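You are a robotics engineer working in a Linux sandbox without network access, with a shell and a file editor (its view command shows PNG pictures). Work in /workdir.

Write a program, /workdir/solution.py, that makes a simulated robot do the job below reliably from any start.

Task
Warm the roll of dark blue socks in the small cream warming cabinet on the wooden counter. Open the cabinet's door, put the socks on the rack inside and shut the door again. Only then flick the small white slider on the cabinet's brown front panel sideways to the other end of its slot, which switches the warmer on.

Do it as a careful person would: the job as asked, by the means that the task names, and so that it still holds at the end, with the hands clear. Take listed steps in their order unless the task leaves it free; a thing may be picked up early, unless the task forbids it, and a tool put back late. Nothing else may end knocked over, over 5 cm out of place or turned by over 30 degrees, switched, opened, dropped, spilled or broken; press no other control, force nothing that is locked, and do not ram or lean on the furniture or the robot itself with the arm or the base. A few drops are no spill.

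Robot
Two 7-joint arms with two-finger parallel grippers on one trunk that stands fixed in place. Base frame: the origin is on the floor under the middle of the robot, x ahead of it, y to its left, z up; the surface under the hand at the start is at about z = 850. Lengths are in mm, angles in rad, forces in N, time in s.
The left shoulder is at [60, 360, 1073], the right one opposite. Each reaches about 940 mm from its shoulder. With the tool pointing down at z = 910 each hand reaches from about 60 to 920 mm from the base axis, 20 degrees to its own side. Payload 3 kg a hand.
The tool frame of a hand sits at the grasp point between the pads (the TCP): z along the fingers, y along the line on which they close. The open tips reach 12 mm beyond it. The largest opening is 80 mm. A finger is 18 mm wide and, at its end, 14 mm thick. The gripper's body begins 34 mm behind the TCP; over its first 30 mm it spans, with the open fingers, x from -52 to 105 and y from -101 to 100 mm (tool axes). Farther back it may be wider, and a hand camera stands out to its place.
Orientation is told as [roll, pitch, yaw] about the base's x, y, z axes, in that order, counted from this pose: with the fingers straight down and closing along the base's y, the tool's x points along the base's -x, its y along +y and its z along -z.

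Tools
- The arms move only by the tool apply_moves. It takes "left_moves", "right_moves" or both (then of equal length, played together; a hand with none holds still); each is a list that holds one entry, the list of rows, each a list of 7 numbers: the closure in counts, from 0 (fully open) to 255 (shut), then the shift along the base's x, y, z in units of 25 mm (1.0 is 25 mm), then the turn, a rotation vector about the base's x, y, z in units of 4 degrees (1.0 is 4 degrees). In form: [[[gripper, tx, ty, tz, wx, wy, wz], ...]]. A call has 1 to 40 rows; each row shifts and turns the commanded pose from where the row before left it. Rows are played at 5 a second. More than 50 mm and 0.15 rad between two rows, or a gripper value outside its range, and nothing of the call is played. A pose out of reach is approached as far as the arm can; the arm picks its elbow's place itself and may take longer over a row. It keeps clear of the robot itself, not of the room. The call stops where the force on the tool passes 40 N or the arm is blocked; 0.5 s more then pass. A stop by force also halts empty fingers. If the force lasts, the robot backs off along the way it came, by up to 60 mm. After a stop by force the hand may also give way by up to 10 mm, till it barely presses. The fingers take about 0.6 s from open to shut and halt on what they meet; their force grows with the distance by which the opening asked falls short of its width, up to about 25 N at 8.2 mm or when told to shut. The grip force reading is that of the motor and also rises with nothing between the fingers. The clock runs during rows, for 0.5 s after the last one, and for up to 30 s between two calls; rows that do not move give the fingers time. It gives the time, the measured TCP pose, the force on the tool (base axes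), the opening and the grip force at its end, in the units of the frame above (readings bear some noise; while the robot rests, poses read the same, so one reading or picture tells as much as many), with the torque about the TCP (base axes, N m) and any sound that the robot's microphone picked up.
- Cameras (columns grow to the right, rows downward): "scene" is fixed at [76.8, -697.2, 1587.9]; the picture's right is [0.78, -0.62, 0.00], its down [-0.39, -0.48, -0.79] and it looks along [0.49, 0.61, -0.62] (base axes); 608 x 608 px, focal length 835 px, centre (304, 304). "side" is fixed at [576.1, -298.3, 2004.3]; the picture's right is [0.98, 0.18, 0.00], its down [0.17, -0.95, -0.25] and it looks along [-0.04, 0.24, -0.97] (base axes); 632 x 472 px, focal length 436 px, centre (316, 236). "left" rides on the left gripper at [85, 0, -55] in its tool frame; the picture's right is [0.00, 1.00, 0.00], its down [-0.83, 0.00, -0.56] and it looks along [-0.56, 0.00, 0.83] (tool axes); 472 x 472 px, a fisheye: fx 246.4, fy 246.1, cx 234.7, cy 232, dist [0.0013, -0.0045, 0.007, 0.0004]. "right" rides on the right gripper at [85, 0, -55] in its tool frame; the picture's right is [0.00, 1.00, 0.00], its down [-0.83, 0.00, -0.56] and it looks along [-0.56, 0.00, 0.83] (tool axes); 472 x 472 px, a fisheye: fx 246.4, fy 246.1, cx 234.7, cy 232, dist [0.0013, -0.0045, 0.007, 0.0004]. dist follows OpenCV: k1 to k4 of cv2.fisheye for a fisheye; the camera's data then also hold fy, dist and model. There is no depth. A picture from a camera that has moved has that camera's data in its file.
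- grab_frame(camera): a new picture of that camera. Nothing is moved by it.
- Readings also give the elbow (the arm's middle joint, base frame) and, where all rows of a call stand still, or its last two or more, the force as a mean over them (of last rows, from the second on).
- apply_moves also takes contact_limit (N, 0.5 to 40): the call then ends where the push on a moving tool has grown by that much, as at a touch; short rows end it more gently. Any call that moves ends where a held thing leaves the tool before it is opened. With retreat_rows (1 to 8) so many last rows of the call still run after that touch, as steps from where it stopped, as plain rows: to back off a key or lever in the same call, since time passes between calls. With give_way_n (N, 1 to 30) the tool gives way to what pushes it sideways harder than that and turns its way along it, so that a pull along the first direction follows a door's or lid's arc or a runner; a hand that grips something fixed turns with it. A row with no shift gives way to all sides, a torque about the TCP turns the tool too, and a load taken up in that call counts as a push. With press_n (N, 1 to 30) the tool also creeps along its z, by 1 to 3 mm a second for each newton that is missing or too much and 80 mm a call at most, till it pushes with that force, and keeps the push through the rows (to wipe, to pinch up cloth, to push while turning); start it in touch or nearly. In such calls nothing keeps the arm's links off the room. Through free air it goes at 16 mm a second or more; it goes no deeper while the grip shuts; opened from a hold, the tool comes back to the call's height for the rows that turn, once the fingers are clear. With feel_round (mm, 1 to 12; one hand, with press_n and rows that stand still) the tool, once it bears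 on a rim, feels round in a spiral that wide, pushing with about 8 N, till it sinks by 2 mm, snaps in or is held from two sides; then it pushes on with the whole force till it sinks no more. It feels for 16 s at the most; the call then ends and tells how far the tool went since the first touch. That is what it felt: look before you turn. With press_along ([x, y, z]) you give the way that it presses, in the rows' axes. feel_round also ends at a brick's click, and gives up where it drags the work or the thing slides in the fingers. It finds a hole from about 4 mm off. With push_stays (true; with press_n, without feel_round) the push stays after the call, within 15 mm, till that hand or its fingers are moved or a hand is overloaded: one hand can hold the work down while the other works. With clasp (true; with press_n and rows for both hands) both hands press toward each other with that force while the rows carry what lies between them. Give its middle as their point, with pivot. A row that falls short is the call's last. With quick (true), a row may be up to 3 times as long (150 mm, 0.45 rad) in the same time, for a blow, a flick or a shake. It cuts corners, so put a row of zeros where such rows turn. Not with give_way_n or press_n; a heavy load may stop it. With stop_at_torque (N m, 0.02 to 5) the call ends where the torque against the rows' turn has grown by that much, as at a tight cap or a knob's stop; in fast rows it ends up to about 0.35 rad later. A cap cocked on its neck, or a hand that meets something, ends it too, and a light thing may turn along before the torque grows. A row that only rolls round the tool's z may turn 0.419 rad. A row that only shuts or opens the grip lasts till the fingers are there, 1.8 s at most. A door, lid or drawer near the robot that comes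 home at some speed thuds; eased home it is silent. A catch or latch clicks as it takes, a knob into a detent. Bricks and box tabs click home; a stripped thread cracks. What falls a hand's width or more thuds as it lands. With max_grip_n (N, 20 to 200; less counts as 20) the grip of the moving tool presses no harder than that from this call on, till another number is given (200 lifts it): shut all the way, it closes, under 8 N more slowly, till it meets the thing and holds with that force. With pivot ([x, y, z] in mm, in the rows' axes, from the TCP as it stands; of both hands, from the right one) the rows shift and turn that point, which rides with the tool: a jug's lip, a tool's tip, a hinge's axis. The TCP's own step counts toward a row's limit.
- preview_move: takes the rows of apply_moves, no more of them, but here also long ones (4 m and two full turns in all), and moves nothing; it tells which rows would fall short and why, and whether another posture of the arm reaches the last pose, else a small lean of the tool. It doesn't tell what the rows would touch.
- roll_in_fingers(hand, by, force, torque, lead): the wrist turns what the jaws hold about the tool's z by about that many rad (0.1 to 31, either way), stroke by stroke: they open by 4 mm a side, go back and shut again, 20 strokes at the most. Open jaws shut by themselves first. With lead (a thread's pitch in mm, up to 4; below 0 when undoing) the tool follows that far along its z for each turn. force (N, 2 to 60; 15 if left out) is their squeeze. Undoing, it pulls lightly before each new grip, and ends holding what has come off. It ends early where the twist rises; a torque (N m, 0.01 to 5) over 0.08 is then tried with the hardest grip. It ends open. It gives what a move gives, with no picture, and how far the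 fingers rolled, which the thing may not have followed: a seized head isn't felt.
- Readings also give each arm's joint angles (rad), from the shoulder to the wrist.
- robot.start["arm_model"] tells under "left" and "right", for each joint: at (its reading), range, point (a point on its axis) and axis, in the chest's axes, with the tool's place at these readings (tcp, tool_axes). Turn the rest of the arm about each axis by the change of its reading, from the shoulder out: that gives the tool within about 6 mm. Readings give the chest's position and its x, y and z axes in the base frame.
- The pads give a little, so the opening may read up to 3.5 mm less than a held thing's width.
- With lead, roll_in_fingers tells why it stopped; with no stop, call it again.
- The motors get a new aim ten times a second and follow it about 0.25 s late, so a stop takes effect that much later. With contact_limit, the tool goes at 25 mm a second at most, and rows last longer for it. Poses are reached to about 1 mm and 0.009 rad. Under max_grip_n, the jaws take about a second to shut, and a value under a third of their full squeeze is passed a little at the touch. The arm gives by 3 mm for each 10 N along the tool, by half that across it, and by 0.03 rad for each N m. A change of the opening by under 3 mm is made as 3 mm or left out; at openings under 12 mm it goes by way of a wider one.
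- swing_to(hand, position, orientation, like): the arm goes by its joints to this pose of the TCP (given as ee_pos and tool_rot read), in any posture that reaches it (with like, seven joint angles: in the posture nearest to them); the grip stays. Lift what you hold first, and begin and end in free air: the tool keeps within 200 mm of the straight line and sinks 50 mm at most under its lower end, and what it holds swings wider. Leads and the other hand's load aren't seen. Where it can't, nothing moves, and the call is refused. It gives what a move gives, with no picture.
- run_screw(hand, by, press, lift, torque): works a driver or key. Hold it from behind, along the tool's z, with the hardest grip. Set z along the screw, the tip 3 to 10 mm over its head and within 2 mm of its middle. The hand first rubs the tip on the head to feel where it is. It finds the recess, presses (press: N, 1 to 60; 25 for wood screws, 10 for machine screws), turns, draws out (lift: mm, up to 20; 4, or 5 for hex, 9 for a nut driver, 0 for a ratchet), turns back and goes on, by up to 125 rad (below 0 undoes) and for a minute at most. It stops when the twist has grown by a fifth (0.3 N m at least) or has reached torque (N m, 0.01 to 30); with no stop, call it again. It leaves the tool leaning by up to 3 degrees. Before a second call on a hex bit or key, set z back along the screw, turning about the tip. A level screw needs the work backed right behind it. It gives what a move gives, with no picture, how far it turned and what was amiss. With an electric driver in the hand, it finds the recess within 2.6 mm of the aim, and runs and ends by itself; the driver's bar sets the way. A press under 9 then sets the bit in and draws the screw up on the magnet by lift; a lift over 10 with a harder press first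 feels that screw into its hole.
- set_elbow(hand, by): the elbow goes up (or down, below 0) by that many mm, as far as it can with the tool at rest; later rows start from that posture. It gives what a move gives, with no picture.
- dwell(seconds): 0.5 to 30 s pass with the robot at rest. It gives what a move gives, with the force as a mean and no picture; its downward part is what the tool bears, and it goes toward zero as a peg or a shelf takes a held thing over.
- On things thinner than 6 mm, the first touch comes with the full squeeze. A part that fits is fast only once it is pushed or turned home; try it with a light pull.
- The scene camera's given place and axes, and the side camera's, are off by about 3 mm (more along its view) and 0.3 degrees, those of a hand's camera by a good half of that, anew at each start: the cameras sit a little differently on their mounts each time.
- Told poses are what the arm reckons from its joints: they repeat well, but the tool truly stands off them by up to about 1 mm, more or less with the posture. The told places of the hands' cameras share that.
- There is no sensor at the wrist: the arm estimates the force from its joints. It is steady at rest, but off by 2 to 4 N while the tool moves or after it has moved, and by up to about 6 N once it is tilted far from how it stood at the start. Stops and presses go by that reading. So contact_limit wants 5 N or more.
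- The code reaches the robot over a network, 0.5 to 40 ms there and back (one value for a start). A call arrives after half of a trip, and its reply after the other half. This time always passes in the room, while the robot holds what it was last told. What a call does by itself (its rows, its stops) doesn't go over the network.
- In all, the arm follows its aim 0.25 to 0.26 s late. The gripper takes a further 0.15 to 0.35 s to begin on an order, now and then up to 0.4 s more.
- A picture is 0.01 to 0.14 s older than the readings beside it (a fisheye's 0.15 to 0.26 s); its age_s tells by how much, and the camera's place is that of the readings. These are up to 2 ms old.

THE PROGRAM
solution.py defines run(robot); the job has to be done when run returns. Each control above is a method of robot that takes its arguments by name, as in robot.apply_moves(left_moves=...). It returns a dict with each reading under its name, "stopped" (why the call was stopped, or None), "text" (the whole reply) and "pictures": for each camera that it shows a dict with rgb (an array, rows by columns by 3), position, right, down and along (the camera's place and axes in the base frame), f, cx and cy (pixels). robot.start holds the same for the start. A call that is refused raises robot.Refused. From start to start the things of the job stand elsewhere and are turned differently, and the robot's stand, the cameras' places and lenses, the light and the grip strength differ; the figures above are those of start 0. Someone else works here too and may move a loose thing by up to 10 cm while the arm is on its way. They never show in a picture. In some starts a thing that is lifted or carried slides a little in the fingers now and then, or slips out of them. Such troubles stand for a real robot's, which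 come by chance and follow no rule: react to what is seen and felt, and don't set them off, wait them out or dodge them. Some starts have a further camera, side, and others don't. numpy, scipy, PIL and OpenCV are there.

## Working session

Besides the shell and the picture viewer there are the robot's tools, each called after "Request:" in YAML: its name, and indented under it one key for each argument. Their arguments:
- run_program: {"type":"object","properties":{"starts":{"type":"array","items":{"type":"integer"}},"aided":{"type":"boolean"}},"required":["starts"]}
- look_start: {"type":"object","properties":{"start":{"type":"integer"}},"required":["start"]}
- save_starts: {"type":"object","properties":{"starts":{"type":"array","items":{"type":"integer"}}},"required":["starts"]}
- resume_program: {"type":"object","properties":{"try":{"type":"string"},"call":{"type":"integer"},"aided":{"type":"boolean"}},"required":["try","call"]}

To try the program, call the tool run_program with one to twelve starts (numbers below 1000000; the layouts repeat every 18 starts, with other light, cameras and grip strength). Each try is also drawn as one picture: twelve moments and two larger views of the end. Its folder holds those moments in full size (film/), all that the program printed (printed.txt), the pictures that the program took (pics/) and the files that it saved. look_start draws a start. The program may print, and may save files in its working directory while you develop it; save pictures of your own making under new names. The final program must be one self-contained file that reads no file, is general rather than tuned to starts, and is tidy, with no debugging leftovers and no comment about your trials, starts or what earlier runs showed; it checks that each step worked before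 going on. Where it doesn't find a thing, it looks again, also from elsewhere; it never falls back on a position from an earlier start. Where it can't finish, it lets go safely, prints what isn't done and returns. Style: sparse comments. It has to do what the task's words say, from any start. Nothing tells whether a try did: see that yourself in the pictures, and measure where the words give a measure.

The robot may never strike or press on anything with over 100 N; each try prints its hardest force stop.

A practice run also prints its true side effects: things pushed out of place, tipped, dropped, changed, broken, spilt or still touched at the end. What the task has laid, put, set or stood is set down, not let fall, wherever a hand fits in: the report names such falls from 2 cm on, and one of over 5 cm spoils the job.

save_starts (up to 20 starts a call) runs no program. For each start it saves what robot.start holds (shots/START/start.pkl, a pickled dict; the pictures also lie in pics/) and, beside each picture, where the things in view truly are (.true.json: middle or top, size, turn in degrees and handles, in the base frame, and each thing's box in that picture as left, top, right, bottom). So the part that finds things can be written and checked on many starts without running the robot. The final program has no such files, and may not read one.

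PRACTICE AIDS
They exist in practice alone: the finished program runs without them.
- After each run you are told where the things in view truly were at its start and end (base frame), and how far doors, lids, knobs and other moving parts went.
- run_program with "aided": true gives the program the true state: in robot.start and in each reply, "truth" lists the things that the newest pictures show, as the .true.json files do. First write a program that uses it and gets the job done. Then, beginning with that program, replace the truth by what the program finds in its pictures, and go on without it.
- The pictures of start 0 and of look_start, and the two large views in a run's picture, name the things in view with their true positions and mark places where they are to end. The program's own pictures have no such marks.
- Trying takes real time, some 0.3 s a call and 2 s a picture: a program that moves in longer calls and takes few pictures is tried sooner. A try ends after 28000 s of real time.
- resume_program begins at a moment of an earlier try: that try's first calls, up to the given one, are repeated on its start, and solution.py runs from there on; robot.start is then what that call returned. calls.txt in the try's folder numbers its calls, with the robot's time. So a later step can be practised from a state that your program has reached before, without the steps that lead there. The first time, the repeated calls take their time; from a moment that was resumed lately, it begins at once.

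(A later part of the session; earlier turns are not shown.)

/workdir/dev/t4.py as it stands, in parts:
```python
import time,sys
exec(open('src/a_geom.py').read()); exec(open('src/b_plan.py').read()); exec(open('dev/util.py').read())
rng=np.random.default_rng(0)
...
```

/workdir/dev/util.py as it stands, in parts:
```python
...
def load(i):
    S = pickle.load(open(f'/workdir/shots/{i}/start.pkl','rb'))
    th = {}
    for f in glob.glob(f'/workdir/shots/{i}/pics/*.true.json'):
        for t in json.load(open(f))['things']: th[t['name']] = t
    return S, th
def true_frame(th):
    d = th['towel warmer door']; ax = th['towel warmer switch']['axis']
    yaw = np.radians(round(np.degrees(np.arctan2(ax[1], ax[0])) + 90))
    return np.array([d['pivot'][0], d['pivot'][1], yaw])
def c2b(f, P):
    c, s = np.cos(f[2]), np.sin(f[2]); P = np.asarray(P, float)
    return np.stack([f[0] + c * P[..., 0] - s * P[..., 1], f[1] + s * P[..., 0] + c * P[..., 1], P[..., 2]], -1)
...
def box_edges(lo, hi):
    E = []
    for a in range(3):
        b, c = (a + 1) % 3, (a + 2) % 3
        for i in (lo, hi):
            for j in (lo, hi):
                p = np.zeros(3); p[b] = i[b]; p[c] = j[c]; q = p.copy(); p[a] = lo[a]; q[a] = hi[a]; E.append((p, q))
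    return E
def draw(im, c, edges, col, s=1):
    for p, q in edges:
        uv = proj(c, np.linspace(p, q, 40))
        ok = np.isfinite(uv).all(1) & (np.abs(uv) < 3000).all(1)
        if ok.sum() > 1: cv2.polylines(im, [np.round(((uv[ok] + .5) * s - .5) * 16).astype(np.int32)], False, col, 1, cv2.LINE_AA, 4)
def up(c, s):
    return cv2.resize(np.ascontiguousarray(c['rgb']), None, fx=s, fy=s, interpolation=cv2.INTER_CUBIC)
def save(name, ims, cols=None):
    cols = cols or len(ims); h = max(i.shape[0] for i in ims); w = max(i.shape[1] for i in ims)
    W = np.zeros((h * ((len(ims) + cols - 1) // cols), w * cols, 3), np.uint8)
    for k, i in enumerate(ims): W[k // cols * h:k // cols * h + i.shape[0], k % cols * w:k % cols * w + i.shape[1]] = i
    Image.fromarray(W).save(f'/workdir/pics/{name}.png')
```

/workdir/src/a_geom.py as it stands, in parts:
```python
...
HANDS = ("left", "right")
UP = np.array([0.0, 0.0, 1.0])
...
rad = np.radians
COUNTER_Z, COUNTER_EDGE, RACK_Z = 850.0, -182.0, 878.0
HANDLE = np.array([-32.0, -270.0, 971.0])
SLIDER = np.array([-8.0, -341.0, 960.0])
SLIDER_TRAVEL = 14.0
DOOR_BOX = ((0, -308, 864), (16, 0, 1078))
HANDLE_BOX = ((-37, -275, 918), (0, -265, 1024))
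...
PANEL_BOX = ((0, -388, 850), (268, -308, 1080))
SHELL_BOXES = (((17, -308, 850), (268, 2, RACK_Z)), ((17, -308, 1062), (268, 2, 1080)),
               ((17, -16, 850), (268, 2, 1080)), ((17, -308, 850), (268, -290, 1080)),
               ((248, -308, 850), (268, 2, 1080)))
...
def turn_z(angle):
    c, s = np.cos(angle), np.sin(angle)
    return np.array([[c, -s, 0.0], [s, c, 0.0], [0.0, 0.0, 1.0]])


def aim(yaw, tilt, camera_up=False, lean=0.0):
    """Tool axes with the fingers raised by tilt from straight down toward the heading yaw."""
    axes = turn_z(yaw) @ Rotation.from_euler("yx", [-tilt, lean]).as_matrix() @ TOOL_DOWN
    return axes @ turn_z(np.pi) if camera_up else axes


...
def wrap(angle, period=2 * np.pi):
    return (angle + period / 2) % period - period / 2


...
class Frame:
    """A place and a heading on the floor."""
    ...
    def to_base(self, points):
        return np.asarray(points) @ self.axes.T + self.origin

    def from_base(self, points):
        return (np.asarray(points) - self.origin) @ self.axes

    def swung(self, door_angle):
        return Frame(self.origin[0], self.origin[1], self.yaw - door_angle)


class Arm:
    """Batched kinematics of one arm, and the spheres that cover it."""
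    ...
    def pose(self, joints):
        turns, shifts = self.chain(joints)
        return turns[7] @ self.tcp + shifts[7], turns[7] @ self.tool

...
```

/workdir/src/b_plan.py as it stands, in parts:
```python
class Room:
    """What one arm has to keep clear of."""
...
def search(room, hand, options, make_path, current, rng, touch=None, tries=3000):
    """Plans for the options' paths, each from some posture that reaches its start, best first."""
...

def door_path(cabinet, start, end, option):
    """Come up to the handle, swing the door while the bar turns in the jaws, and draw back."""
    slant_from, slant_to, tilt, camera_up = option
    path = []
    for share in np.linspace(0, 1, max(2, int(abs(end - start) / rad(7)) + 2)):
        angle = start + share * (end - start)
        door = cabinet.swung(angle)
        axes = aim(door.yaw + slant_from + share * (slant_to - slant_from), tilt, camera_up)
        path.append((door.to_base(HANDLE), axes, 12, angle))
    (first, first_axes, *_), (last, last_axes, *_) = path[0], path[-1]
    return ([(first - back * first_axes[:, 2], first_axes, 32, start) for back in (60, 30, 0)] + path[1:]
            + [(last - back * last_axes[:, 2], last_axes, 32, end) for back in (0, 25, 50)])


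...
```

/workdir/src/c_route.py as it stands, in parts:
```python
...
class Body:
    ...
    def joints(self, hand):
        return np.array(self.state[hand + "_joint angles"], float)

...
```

```bash
cd /workdir; head -58 runs/003_start0/printed.txt | cut -c1-210 | sed 's/socks.*108.0 0//'; cat > dev/t5.py <<'E'
exec(open('dev/util.py').read())
f=np.array([731.6,237.5,0])
ims=[]
for n in ['pre','at','post','in0','in1','in2','in3','scene']:
    try: c=pickle.load(open(f'runs/003_start0/{n}.pkl','rb'))
    except: continue
    ims.append(up(c,1))
save('ov',ims,4)
E
python3 dev/t5.py
```

```text
route 2 0.007525920867919922
  r swing 0.00 t 1.6 [507.3, -478.1, 1218.9] F [0.3, 2.4, 2.8] op 80.0 0.0 q [-0.3  -0.32  0.04  2.04  0.01  1.41  0.09]  door 0.0 sw 0.0  
  r swing 0.01 t 3.0 [372.0, -624.8, 1219.6] F [2.6, 1.8, 1.1] op 80.0 0.0 q [-0.69 -0.5  -0.01  2.2   0.    1.4  -0.  ]  door 0.0 sw 0.0  
561 1.0107643798885606 (np.float64(0.0), np.float64(0.6981317007977318), np.float64(1.0471975511965976), True) [[-0.49  1.27  1.51  2.02 -2.39  1.42 -1.45]
 [-0.46  1.3   1.47  1.94 -2.42  1.37 -1.47]
 [-0.43  1.33  1.44  1.85 -2.45  1.32 -1.49]
 [-0.51  1.31  1.45  1.98 -2.46  1.3  -1.48]
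 [-0.59  1.29  1.47  2.11 -2.46  1.27 -1.48]
 [-0.68  1.28  1.49  2.23 -2.48  1.23 -1.48]
 [-0.79  1.26  1.51  2.34 -2.49  1.17 -1.5 ]
 [-0.9   1.26  1.52  2.44 -2.51  1.1  -1.52]
 [-1.02  1.25  1.54  2.54 -2.53  1.02 -1.55]
 [-1.15  1.25  1.54  2.62 -2.56  0.91 -1.6 ]
 [-1.29  1.25  1.54  2.68 -2.57  0.78 -1.67]
 [-1.42  1.24  1.53  2.72 -2.58  0.63 -1.74]
 [-1.55  1.21  1.51  2.73 -2.57  0.47 -1.83]
 [-1.65  1.16  1.48  2.71 -2.56  0.28 -1.92]
 [-1.71  1.08  1.45  2.67 -2.53  0.09 -2.  ]
 [-1.73  0.99  1.4   2.6  -2.52 -0.11 -2.06]
 [-1.73  0.99  1.4   2.6  -2.52 -0.11 -2.06]
 [-1.83  0.94  1.44  2.62 -2.51 -0.18 -2.06]
 [-1.93  0.88  1.49  2.64 -2.5  -0.26 -2.05]] 2.3149335384368896
  l play2 t 7.0 [467.3, 259.9, 1121.9] F [-0.2, -1.3, -2.1] op 32.0 0.1 q [ 0.15 -0.43  0.08  2.38  0.04  1.19  0.21]  door 0.0 sw 0.0  
route 3 0.041046857833862305
  l swing 0.03 t 8.5 [548.4, 360.2, 1055.1] F [-2.3, 0.3, 0.2] op 32.0 0.0 q [-0.26 -0.17  0.4   2.33 -0.52  1.01 -0.32]  door 0.0 sw 0.0  
  l swing 0.08 t 10.0 [612.8, 413.7, 994.2] F [-1.9, 0.0, 0.3] op 32.0 0.2 q [-0.66  0.08  0.7   2.28 -1.06  0.83 -0.85]  door 0.0 sw 0.0  
  l swing 0.05 t 12.1 [632.6, 254.8, 920.7] F [-0.8, 0.0, 0.5] op 32.0 0.1 q [-0.62  0.45  0.98  2.19 -1.48  1.   -1.05]  door 0.0 sw 0.0  
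  l swing 0.04 t 13.5 [637.9, 86.4, 925.5] F [1.2, -0.2, -3.2] op 32.0 0.1 q [-0.56  0.84  1.25  2.11 -1.93  1.19 -1.24]  door 0.0 sw 0.0  
  l swing 0.11 t 14.8 [648.0, -30.9, 1001.4] F [0.6, -1.2, -2.7] op 32.0 0.1 q [-0.48  1.16  1.47  2.01 -2.32  1.35 -1.4 ]  door 0.0 sw 0.0  
  l play4 t 18.6 [700.1, -33.0, 970.6] F [1.3, -0.8, -1.4] op 32.0 0.1 q [-0.41  1.23  1.38  1.84 -2.38  1.26 -1.44]  door 0.0 sw 0.0  
  l play2 t 19.9 [700.4, -31.8, 970.1] F [0.1, 1.5, -1.1] op 9.9 24.6 q [-0.41  1.23  1.37  1.84 -2.39  1.26 -1.43]  door -0.0 sw 0.0  
  l play5 t 21.5 [667.9, -25.9, 970.0] F [2.0, 2.5, -3.9] op 9.9 25.3 q [-0.49  1.2   1.4   1.97 -2.39  1.23 -1.43]  door 7.0 sw 0.0  
  l play6 t 23.2 [579.4, 13.4, 970.5] F [7.0, 1.4, -5.1] op 9.9 24.9 q [-0.77  1.15  1.48  2.33 -2.45  1.11 -1.42]  door 27.6 sw 0.0  
  l play6 t 25.0 [509.4, 82.9, 970.2] F [7.9, 1.6, -8.6] op 9.9 25.0 q [-1.14  1.14  1.55  2.6  -2.56  0.86 -1.5 ]  door 48.6 sw 0.0  
  l play6 t 26.7 [468.3, 171.2, 970.6] F [10.1, -2.3, -10.4] op 9.9 25.0 q [-1.54  1.12  1.54  2.71 -2.61  0.41 -1.73]  door 69.4 sw 0.0  
  l play6 t 28.5 [460.0, 270.1, 971.3] F [1.9, -3.3, -12.1] op 9.9 24.8 q [-1.75  1.    1.4   2.62 -2.49 -0.1  -2.1 ]  door 90.9 sw 0.0  
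  l play2 t 30.3 [460.0, 269.3, 971.3] F [0.6, -2.3, -1.7] op 32.0 0.1 q [-1.75  1.01  1.4   2.62 -2.49 -0.09 -2.1 ]  door 90.7 sw 0.0  
  l play3 t 31.4 [433.1, 304.3, 999.2] F [0.4, -4.9, -5.4] op 32.0 0.0 q [-1.94  0.85  1.5   2.65 -2.46 -0.28 -2.08]  door 90.7 sw 0.0  
route 3 0.03576397895812988
  l swing 0.05 t 33.2 [510.5, 578.1, 884.4] F [-0.5, -2.6, -2.0] op 32.0 0.0 q [-1.71  0.49  1.02  2.41 -2.02  0.11 -1.62]  door 90.7 sw 0.0  
  l swing 0.07 t 34.7 [394.7, 880.0, 1001.1] F [-1.9, -1.8, 0.8] op 32.0 0.1 q [-1.5   0.18  0.56  2.2  -1.53  0.55 -1.26]  door 90.7 sw 0.0  
  l swing 0.02 t 36.8 [180.9, 951.1, 1275.4] F [-2.6, -0.1, 1.6] op 32.0 0.0 q [-1.36 -0.14  0.17  1.97 -1.09  1.   -0.83]  door 90.7 sw 0.0  
  l swing 0.03 t 38.2 [-26.6, 812.8, 1446.8] F [-2.7, -1.6, 1.6] op 32.0 0.1 q [-1.22 -0.47 -0.24  1.75 -0.6   1.42 -0.43]  door 90.7 sw 0.0  
  l swing 0.01 t 40.2 [209.2, 776.1, 1329.7] F [0.6, -0.7, -0.5] op 32.0 0.0 q [-0.94 -0.49 -0.13  1.98 -0.31  1.41 -0.21]  door 90.7 sw 0.0  
  l swing 0.01 t 41.4 [372.3, 622.6, 1218.9] F [-0.7, -1.9, 0.5] op 32.0 0.1 q [-0.69 -0.5  -0.    2.2  -0.01  1.4   0.01]  door 90.7 sw 0.0  
route 3 0.017572402954101562
  r swing 0.00 t 43.1 [469.0, -609.4, 1265.9] F [2.2, 1.4, 0.9] op 80.0 0.0 q [-0.48 -0.35  0.13  2.03 -0.54  1.37 -0.08]  door 90.7 sw 0.0  
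  r swing 0.01 t 44.7 [596.0, -516.5, 1346.2] F [3.0, -2.0, 0.4] op 80.0 0.0 q [-0.27 -0.18  0.26  1.86 -1.09  1.34 -0.16]  door 90.7 sw 0.0  
  r swing 0.06 t 46.3 [685.8, -326.8, 1435.4] F [0.7, -2.9, 0.9] op 80.0 0.0 q [-0.13 -0.03  0.46  1.7  -1.63  1.31 -0.25]  door 90.7 sw 0.0  
  r swing 0.03 t 47.6 [725.6, -133.6, 1212.0] F [1.4, -4.8, 1.4] op 80.0 0.0 q [ 0.1   0.2   0.44  1.93 -2.05  1.15 -0.39]  door 90.7 sw 0.0  
  r swing 0.02 t 49.7 [601.8, 37.8, 960.5] F [1.0, -2.5, 2.1] op 80.0 0.0 q [ 0.34  0.41  0.42  2.14 -2.44  0.98 -0.53]  door 90.7 sw 0.0  
route 2 0.0027077198028564453
  r swing 0.01 t 52.4 [671.8, 108.6, 941.3] F [1.9, -2.7, 1.7] op 80.0 0.1 q [ 0.44  0.78  0.47  1.63 -2.    1.17 -0.89]  door 90.7 sw 0.0  
route 3 0.1123647689819336
  r swing 0.05 t 55.7 [599.8, 69.2, 1015.5] F [1.9, -4.6, 0.8] op 80.0 0.0 q [ 0.15  0.52  0.81  1.94 -1.87  1.25 -0.64]  door 90.7 sw 0.0  
  r swing 0.00 t 57.2 [509.3, 16.9, 1050.8] F [2.6, -2.9, 3.6] op 80.0 0.1 q [-0.21  0.31  1.25  2.25 -1.76  1.39 -0.4 ]  door 90.7 sw 0.0  
  r swing 0.06 t 58.6 [538.3, 0.7, 971.7] F [3.1, -2.0, 1.8] op 80.0 0.0 q [-0.43  0.58  1.32  2.24 -1.82  1.18  0.09]  door 90.7 sw 0.0  
  r swing 0.06 t 60.0 [566.1, -16.6, 955.5] F [0.4, -1.4, 0.5] op 80.0 0.0 q [-0.69  0.91  1.44  2.23 -1.9   1.01  0.58]  door 90.7 sw 0.0  
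```

View /workdir/pics/ov.png

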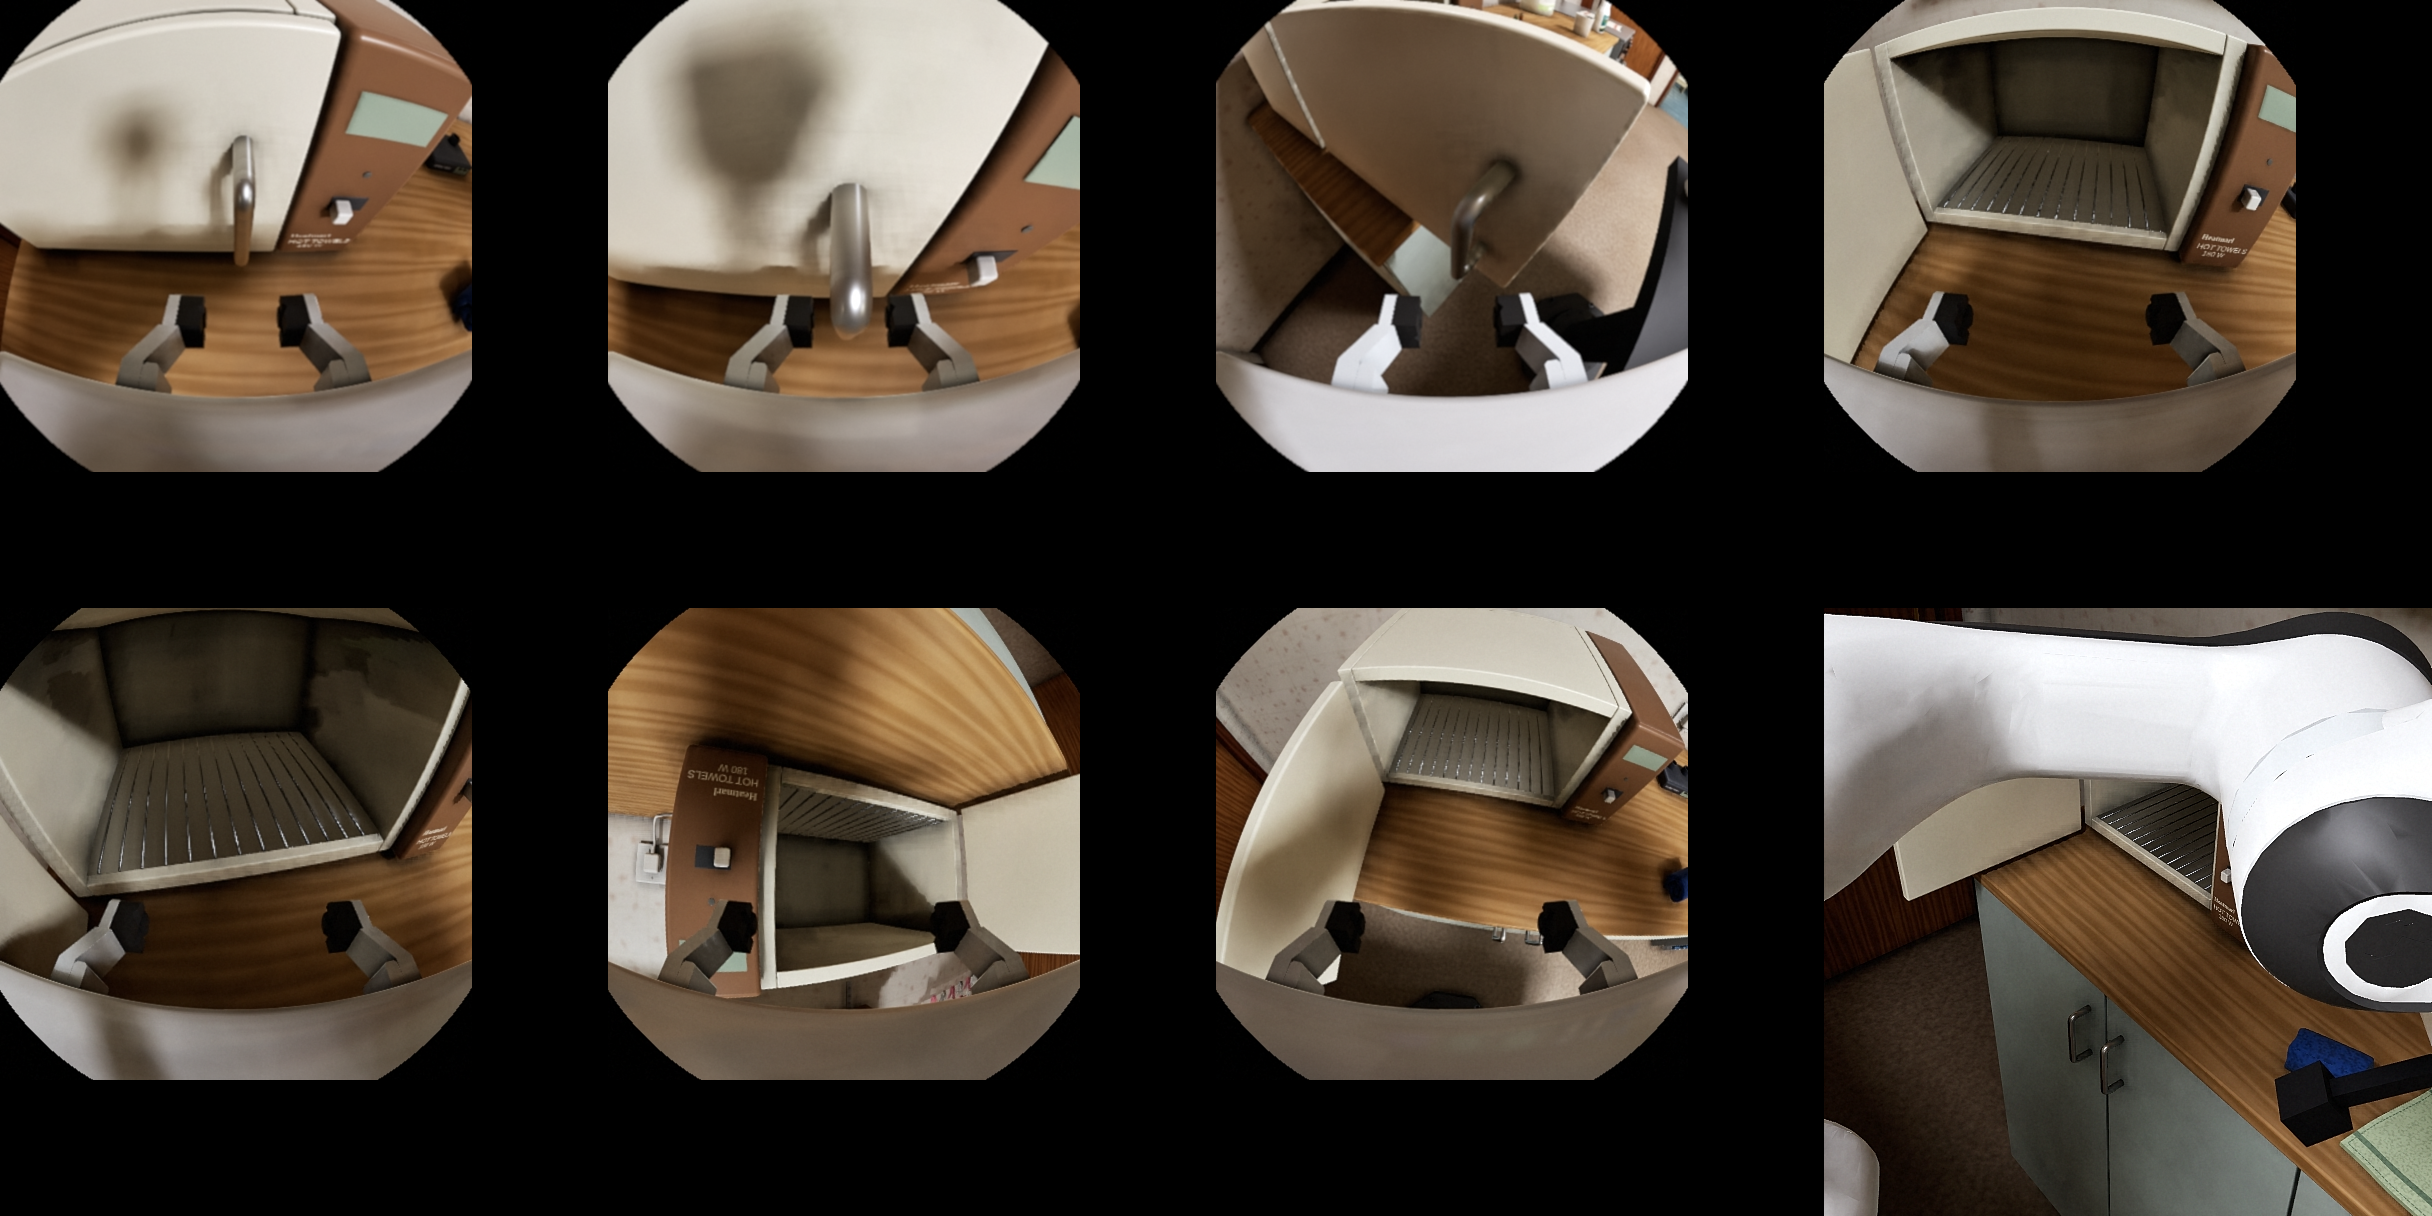

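```bash
cd /workdir; cat > dev/t5.py <<'E'
exec(open('dev/util.py').read())
ims=[]
for n in ['pre','in0','in2','in1']:
    c=pickle.load(open(f'runs/003_start0/{n}.pkl','rb')); s=2
    im=up(c,s)
    f=np.array([732,238,0]) if n=='pre' else np.array([731.5,236.5,0])
    B=[((18,-293,876),(252,-13,1064),(255,0,0)),((0,-388,860),(268,-310,1080),(0,255,0)),((-16,-349,951),(0,-333,969),(0,255,255))]
    if n=='pre': B=B[1:]+[((0,-308,864),(16,0,1078),(255,0,0)),((-37,-275,916),(0,-265,1026),(255,255,0))]
    for lo,hi,col in B:
        draw(im,c,[(c2b(f,p),c2b(f,q)) for p,q in box_edges(lo,hi)],col,s)
    ims.append(im[:760])
save('ov',ims,2)
E
python3 dev/t5.py
```

```text
(no output)
```

View /workdir/pics/ov.png

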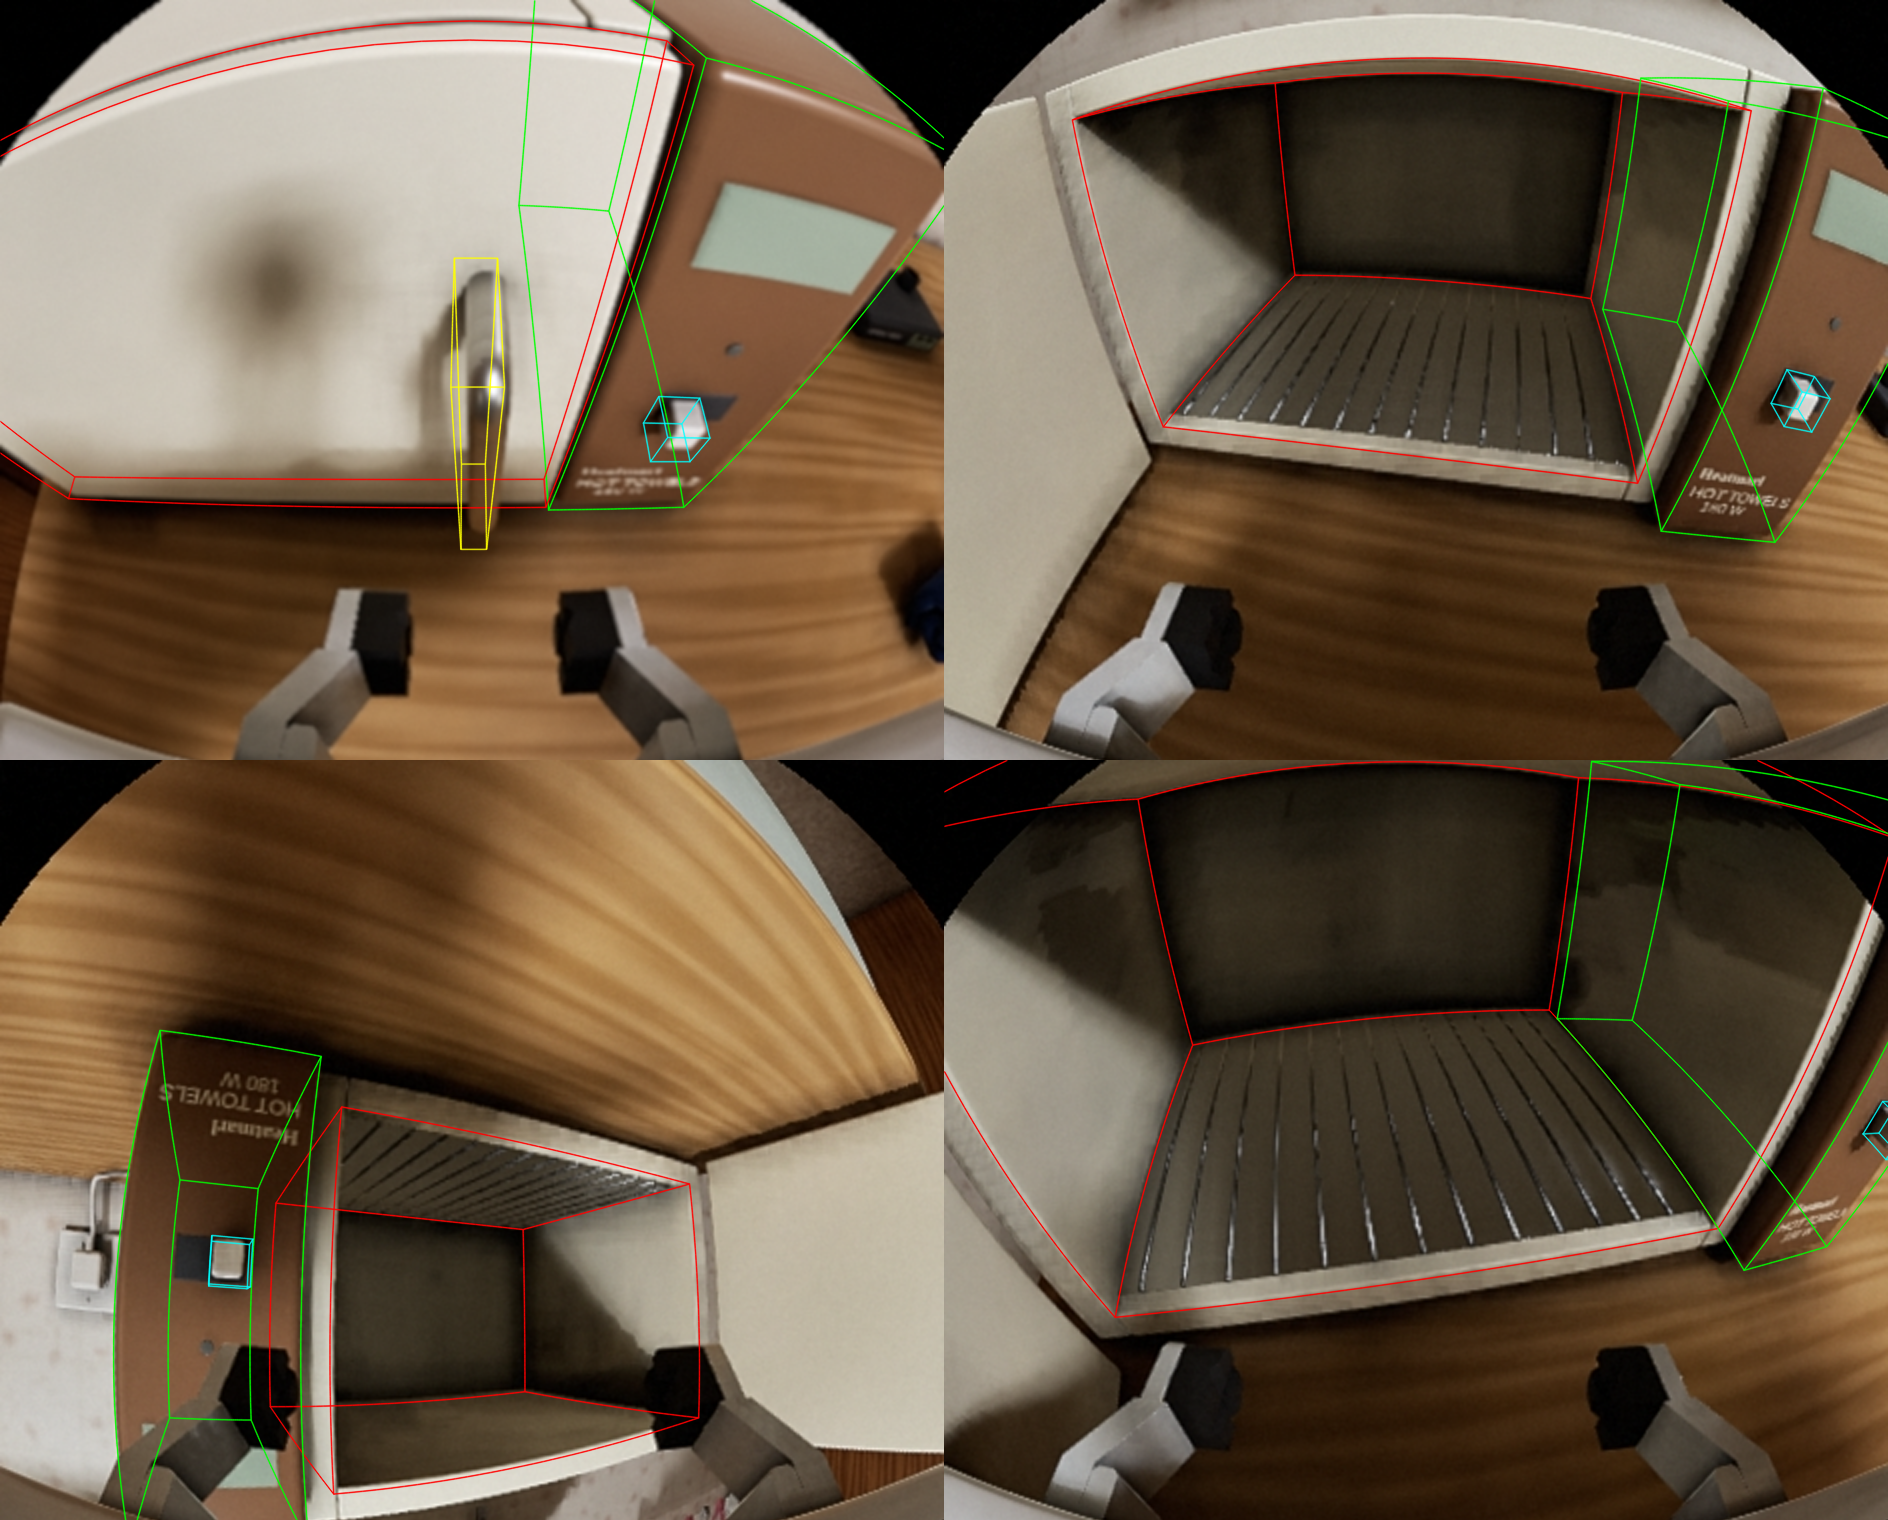

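```bash
cd /workdir; python3 - <<'E'
import re
s=open('src/b_plan.py').read()
s=s[:s.index('def door_path')].rstrip()+'\n'
open('src/b_plan.py','w').write(s)
s=open('src/a_geom.py').read()
s=s.replace("((17, -308, 1062), (268, 2, 1080))","((17, -308, 1064), (268, 2, 1080))").replace("((17, -16, 850), (268, 2, 1080)), ((17, -308, 850), (268, -290, 1080))","((17, -14, 850), (268, 2, 1080)), ((17, -308, 850), (268, -292, 1080))")
s=s.replace("SLIDER_TRAVEL = 14.0\n","SLIDER_TRAVEL, KNOB_WIDTH = 14.0, 14.0\nSOCKS_BOX = ((-46, -30, 850), (46, 30, 909))\nSOCKS_Z = 880.0\n")
open('src/a_geom.py','w').write(s)
E
cat > src/d_paths.py <<'E'


def door_path(cabinet, start, end, option):
    """Come up to the handle, swing the door while the bar turns in the jaws, and draw back."""
    slant_from, slant_to, tilt, camera_up = option
    path = []
    for share in np.linspace(0, 1, 14):
        angle = start + share * (end - start)
        door = cabinet.swung(angle)
        axes = aim(door.yaw + rad(slant_from + share * (slant_to - slant_from)), rad(tilt), camera_up)
        path.append((door.to_base(HANDLE), axes, 12, angle))
    (first, first_axes, *_), (last, last_axes, *_) = path[0], path[-1]
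    return ([(first - back * first_axes[:, 2], first_axes, 34, start) for back in (65, 30, 0)] + path[1:]
            + [(last - back * last_axes[:, 2], last_axes, 34, end) for back in (0, 25, 55)])


def door_grasps(start, end):
    slants = [(-20, -10, 0, 10, 20) if angle < rad(25) else range(-20, 61, 10) for angle in (start, end)]
    return list(itertools.product(*slants, (60, 72, 85), (False, True)))


def carry(cabinet, stops, counts, grip, door):
    """Tool poses that take the socks through the stops (x, y, lift, heading in the cabinet frame)."""
    offset, axes = grip
    stops = np.array(stops, float)
    line = [stops[0]] + [s for a, b, n in zip(stops, stops[1:], counts) for s in np.linspace(a, b, n + 1)[1:]]
    turns = [turn_z(cabinet.yaw + heading) for *_, heading in line]
    return [(cabinet.to_base((x, y, SOCKS_Z + lift)) + turn @ offset, turn @ axes, 62, door)
            for (x, y, lift, _), turn in zip(line, turns)]


def approach(pose, way, door):
    return [(pose[0] + share * way, pose[1], 80, door) for share in (1, 0.6, 0.3, 0)]


def load_path(cabinet, door, socks, option):
    """Take the roll by one end with the hand low behind it, and lay it on the rack."""
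    reverse, heading, mouth_y, rack_y, rack_x = option
    x, y, _ = cabinet.from_base(socks.origin)
    yaw, heading = wrap(socks.yaw - cabinet.yaw + np.pi * reverse), rad(heading)
    on_rack = RACK_Z - COUNTER_Z
    high, lane = on_rack + 12, -92
    stops = [(x, y, 0, yaw), (x, y, high, yaw), (lane, min(y, mouth_y), high, (yaw + heading) / 2),
             (lane, mouth_y, high, heading), (rack_x, rack_y, high, heading), (rack_x, rack_y, on_rack, heading)]
    path = carry(cabinet, stops, (1, 4, 5, 7, 1), (np.array([-26, 0, 3]), aim(0, rad(52), True)), door)
    last = path[-1]
    out = [(place, axes, 80, door) for place, axes, *_ in (last, *path[-2:-10:-1])]
    return approach(path[0], 55 * UP - 60 * path[0][1][:, 2], door) + path[1:] + out


LOADS = list(itertools.product((0, 1), (-12, 0, 12, 24), (-160, -190, -220), (-140, -155), (100, 120)))


def shift_path(cabinet, door, socks, spot, option):
    """Take the roll from above and set it down on the spot (x, y, heading in the cabinet frame)."""
    reverse, half_turns, tilt, lean = option
    x, y, _ = cabinet.from_base(socks.origin)
    yaw = wrap(socks.yaw - cabinet.yaw + np.pi * reverse)
    heading = yaw + wrap(spot[2] - yaw, np.pi)
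    heading -= np.pi * half_turns * np.sign(heading - yaw)
    stops = [(x, y, 0, yaw), (x, y, 15, yaw), (spot[0], min(y, spot[1]), 15, yaw + 0.3 * (heading - yaw)),
             (*spot[:2], 15, heading), (*spot[:2], 0, heading)]
    grip = (np.array([-0.4 * tilt, 0, 3 + abs(tilt) / 10]), aim(0, rad(tilt), lean=rad(lean)))
    path = carry(cabinet, stops, (1, 4, 6, 1), grip, door)
    return (approach(path[0], -120 * path[0][1][:, 2], door) + path[1:]
            + approach(path[-1], -70 * path[-1][1][:, 2], door)[::-1])


def slider_path(cabinet, travel, option):
    """Put the open fingers round the knob, move sideways by the travel, and draw back."""
    slant, tilt, camera_up = option
    axes = aim(cabinet.yaw + rad(slant), rad(tilt), camera_up)
    reach = 12 * np.sin(rad(tilt)) + 9 * np.cos(rad(tilt)) + 30 * abs(np.sin(rad(slant)))
    start = np.array([-4 - reach, SLIDER[1] - SLIDER_TRAVEL * (travel > 0), SLIDER[2] + 4 * np.cos(rad(tilt))])
    end = start + (0, travel + np.sign(travel) * (30 - KNOB_WIDTH) / 2, 0)
    back = cabinet.axes.T @ axes[:, 2]
    stops = [start - 60 * back, start - 25 * back, start, end, end - 25 * back, end - 60 * back]
    return [(cabinet.to_base(stop), axes, 30, 0.0) for stop in stops]


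FLICKS = list(itertools.product((-5, 0, 5), (62, 72, 80, 88), (False, True)))
E
cat > dev/t6.py <<'E'
import time,sys
for f in ['a_geom','b_plan','d_paths']: exec(open(f'src/{f}.py').read())
exec(open('dev/util.py').read())
rng=np.random.default_rng(0)
def show(tag,pl):
    if pl:
        p=max(pl,key=lambda p:p.quality); print('  ',tag,len(pl),'q %.2f'%p.quality,p.option,p.joints[0].round(1))
    else: print('  ',tag,'none')
for i in map(int,sys.argv[1:]):
    S,th=load(i); cab=Frame(*true_frame(th)); t=th['rolled socks']; socks=Frame(*t['centre'][:2],rad(t['yaw']))
    print('== start',i,true_frame(th),cab.from_base(socks.origin),np.degrees(wrap(socks.yaw-cab.yaw,np.pi)))
    door=rad(75 if i==2 else 90)
    for h in HANDS:
        arm=Arm(S,h); room=Room(arm,cab,hollow=True); q=np.array(S[h+'_joint angles'])
        show(h+' direct',search(room,h,LOADS,lambda o:load_path(cab,door,socks,o),q,rng,'socks'))
        st=Frame(*cab.to_base((-92,-260,0))[:2],cab.yaw+rad(10))
        show(h+' staged',search(room,h,[o for o in LOADS if not o[0]],lambda o:load_path(cab,door,st,o),q,rng,'socks'))
        show(h+' shift',search(room,h,list(itertools.product((0,1),(0,1),(-20,0,20),(-15,0,15))),lambda o:shift_path(cab,door,socks,(-92,-260,rad(10)),o),q,rng,'socks',tries=1000))
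        show(h+' flick',search(Room(arm,cab),h,FLICKS,lambda o:slider_path(cab,-14,o),q,rng,'slider',tries=1000))
E
export OMP_NUM_THREADS=1; (python3 dev/t6.py 0 1 2 3 4 > /tmp/a.txt & python3 dev/t6.py 7 8 11 13 17 > /tmp/b.txt; wait); cat /tmp/a.txt /tmp/b.txt
```

```text
== start 0 [732. 238.   0.] [ -89. -596.    0.] -72.0
   left direct none
   left staged 990 q 0.73 (0, 24, -160, -140, 100) [ 0.7  0.3  0.1  2.1 -1.4  0.7 -1.1]
   left shift none
   left flick 518 q 1.40 (5, 62, False) [-1.4 -1.2  1.9  1.8  0.5  0.2  0.9]
   right direct 1270 q 0.73 (1, 0, -220, -140, 100) [ 0.2  0.3  0.1  2.1 -1.1  1.2 -0.9]
   right staged 1366 q 0.73 (0, 0, -220, -155, 120) [ 0.3  0.2  0.3  2.2 -2.   0.3 -0.9]
   right shift 440 q 1.50 (1, 0, 0, 0) [ 0.9  0.3 -0.9  2.   0.3  1.   1.1]
   right flick 466 q 1.18 (5, 62, True) [ 0.2  0.3  0.2  2.1 -2.3  0.4 -0.7]
== start 1 [969.    -66.     -0.785] [  68.589 -519.723    0.   ] 35.000000000000014
   left direct none
   left staged none
   left shift none
   left flick 241 q 0.97 (5, 62, False) [ 1.   0.9 -0.3  1.4  0.  -0.2  0.2]
   right direct 1 q 0.17 (0, 0, -220, -140, 100) [ 1.3 -0.4 -1.7  2.4 -2.6  0.2 -0.9]
   right staged 1408 q 0.73 (0, 12, -220, -140, 100) [ 0.3  0.3  0.2  2.1 -1.4  0.8 -1. ]
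   right shift 292 q 0.65 (0, 0, 20, -15) [-0.   0.  -0.1  2.4 -0.6  0.5  0.5]
   right flick 554 q 1.40 (5, 62, False) [-1.5 -1.2  1.8  2.3  0.6  0.2  0.9]
== start 2 [ 969.    -279.      -0.785] [-118.794 -551.543    0.   ] -14.999999999999996
   left direct none
   left staged none
   left shift none
   left flick none
   right direct 995 q 0.73 (0, 0, -220, -155, 120) [-0.3 -0.3 -0.   2.8 -1.7  0.6 -0.9]
   right staged 1361 q 0.73 (0, 0, -190, -155, 120) [-0.1  0.2  0.2  2.3 -1.7  0.5 -1. ]
   right shift 388 q 1.50 (0, 0, 0, 0) [-0.4 -0.1 -0.   2.4 -0.   0.9  0.6]
   right flick 584 q 1.33 (5, 72, True) [-0.2  0.2  0.1  2.3 -2.2  0.8 -0.6]
== start 3 [732. 238.   0.] [  57. -499.    0.] 40.00000000000001
   left direct none
   left staged 957 q 0.73 (0, 24, -160, -140, 100) [ 0.7  0.3  0.1  2.1 -1.4  0.7 -1.1]
   left shift none
   left flick 501 q 1.40 (5, 62, False) [ 1.7  1.1 -1.2  1.8  0.1  0.2  1.1]
   right direct 223 q 0.24 (1, 0, -190, -155, 100) [-0.6  0.8  0.6  1.6 -2.3 -0.5 -1.6]
   right staged 1350 q 0.73 (0, 0, -160, -155, 120) [ 0.3  0.2  0.3  2.2 -2.   0.3 -0.9]
   right shift 285 q 1.37 (1, 0, 20, -15) [-0.9  0.7  1.2  1.9 -1.1  0.7  0.1]
   right flick 495 q 1.40 (5, 62, False) [-1.3 -1.2  1.8  2.1  2.4  0.3 -1.1]
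== start 4 [561.     50.      0.785] [-104.652 -516.188    0.   ] -36.0
   left direct none
   left staged none
   left shift none
   left flick none
   right direct 804 q 0.73 (1, 12, -190, -155, 100) [-1.2  1.1  1.2  1.8 -2.   0.4 -2.2]
   right staged 1048 q 0.73 (0, 24, -190, -140, 100) [-0.9  0.3  1.1  2.3  1.4  0.5  1. ]
   right shift 308 q 1.50 (1, 0, 20, 0) [-0.1  0.5  0.1  1.6  0.1  0.6 -0.3]
   right flick 703 q 1.40 (5, 62, False) [-1.   1.   1.3  2.1  0.4  0.  -1.5]
== start 7 [732. 388.   0.] [  10. -567.    0.] -70.0
   left direct none
   left staged 976 q 0.73 (0, 24, -190, -140, 100) [ 0.2  0.1  0.3  2.4 -1.7  0.5 -1. ]
   left shift 110 q 1.07 (1, 0, 20, 15) [ 0.7  0.7 -0.   1.4 -0.   0.6 -0.6]
   left flick 513 q 1.37 (5, 62, False) [-1.5 -1.   2.   2.1  0.7 -0.2  0.4]
   right direct none
   right staged none
   right shift 375 q 1.47 (1, 0, 20, 15) [-1.6 -1.2  1.7  1.8  1.   1.   1.1]
   right flick 568 q 1.33 (5, 72, True) [ 1.1  0.5 -0.5  1.9 -2.1  0.5 -0.5]
== start 8 [682. 588.   0.] [ -55. -534.    0.] 34.0
   left direct 729 q 0.73 (0, 24, -190, -140, 100) [ 0.5  0.3  0.3  2.  -1.2  1.1 -1. ]
   left staged 778 q 0.73 (0, 24, -190, -140, 100) [ 0.1 -0.2 -0.   2.6 -2.4  0.3 -0.6]
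   left shift 382 q 1.50 (0, 0, 20, 0) [-1.3 -1.2  1.6  1.9  1.   1.2  0.6]
   left flick 312 q 1.25 (5, 62, False) [-1.3 -1.2  1.7  2.4  2.5  0.4 -1.2]
   right direct none
   right staged none
   right shift 120 q 1.05 (0, 0, 20, 15) [ 0.1  0.3  0.5  2.   0.3  0.5 -0.2]
   right flick 509 q 1.33 (5, 72, True) [ 1.   0.7 -0.1  1.5 -1.7  0.8 -1. ]
== start 11 [832. 438.   0.] [-125. -534.    0.] -65.0
   left direct 701 q 0.73 (0, -12, -190, -155, 100) [ 1.   0.5 -0.5  1.8  1.7  0.6  1.3]
   left staged 989 q 0.73 (0, 24, -190, -140, 100) [ 0.2  0.3  0.1  2.1 -1.8  0.4 -1. ]
   left shift 302 q 1.50 (0, 0, 20, 15) [ 0.4  0.5  0.2  1.8 -0.3  0.5 -0.4]
   left flick 503 q 1.33 (5, 72, True) [ 0.4  0.5  0.   1.8 -2.2  0.6 -0.7]
   right direct none
   right staged none
   right shift 280 q 1.11 (0, 0, 20, 15) [ 1.7  1.3 -1.6  1.8  1.1  1.1  1.1]
   right flick 505 q 1.40 (5, 62, False) [ 1.3  1.1 -1.   1.5  0.1 -0.   0.9]
== start 13 [279.    898.      0.785] [ -48.79  -584.777    0.   ] 81.0
   left direct 386 q 0.42 (1, 24, -220, -140, 100) [-0.2  0.9  0.7  1.1 -1.   2.  -0.6]
   left staged 542 q 0.69 (0, 24, -190, -140, 100) [-1.1 -0.5  0.5  2.8 -2.5  0.1 -0.3]
   left shift 336 q 1.32 (0, 1, 20, 15) [-1.9 -1.1  1.4  2.3  1.6  1.3 -2.1]
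   left flick 382 q 1.18 (5, 62, True) [-0.2 -0.2 -0.3  2.7 -2.4  0.5 -0.6]
   right direct none
   right staged none
   right shift none
   right flick none
== start 17 [969.    -66.     -0.785] [-142.128 -512.652    0.   ] -17.0
   left direct none
   left staged none
   left shift 300 q 0.67 (0, 0, 20, -15) [ 0.7  0.7  0.3  1.5  0.2  0.8 -0.3]
   left flick 270 q 0.97 (5, 62, False) [ 1.   0.9 -0.3  1.4  0.  -0.2  0.2]
   right direct 874 q 0.73 (0, 0, -160, -155, 100) [ 0.3 -0.1  0.2  2.6 -1.1  1.1 -0.8]
   right staged 1328 q 0.73 (0, 12, -220, -140, 100) [ 0.4  0.3  0.1  2.1 -1.4  0.8 -1. ]
   right shift 352 q 1.50 (0, 0, 0, 0) [-1.2 -0.6  1.2  2.5  0.7  1.   0.6]
   right flick 555 q 1.40 (5, 62, False) [ 1.6  1.2 -1.4  2.3  0.5  0.2  1. ]
```

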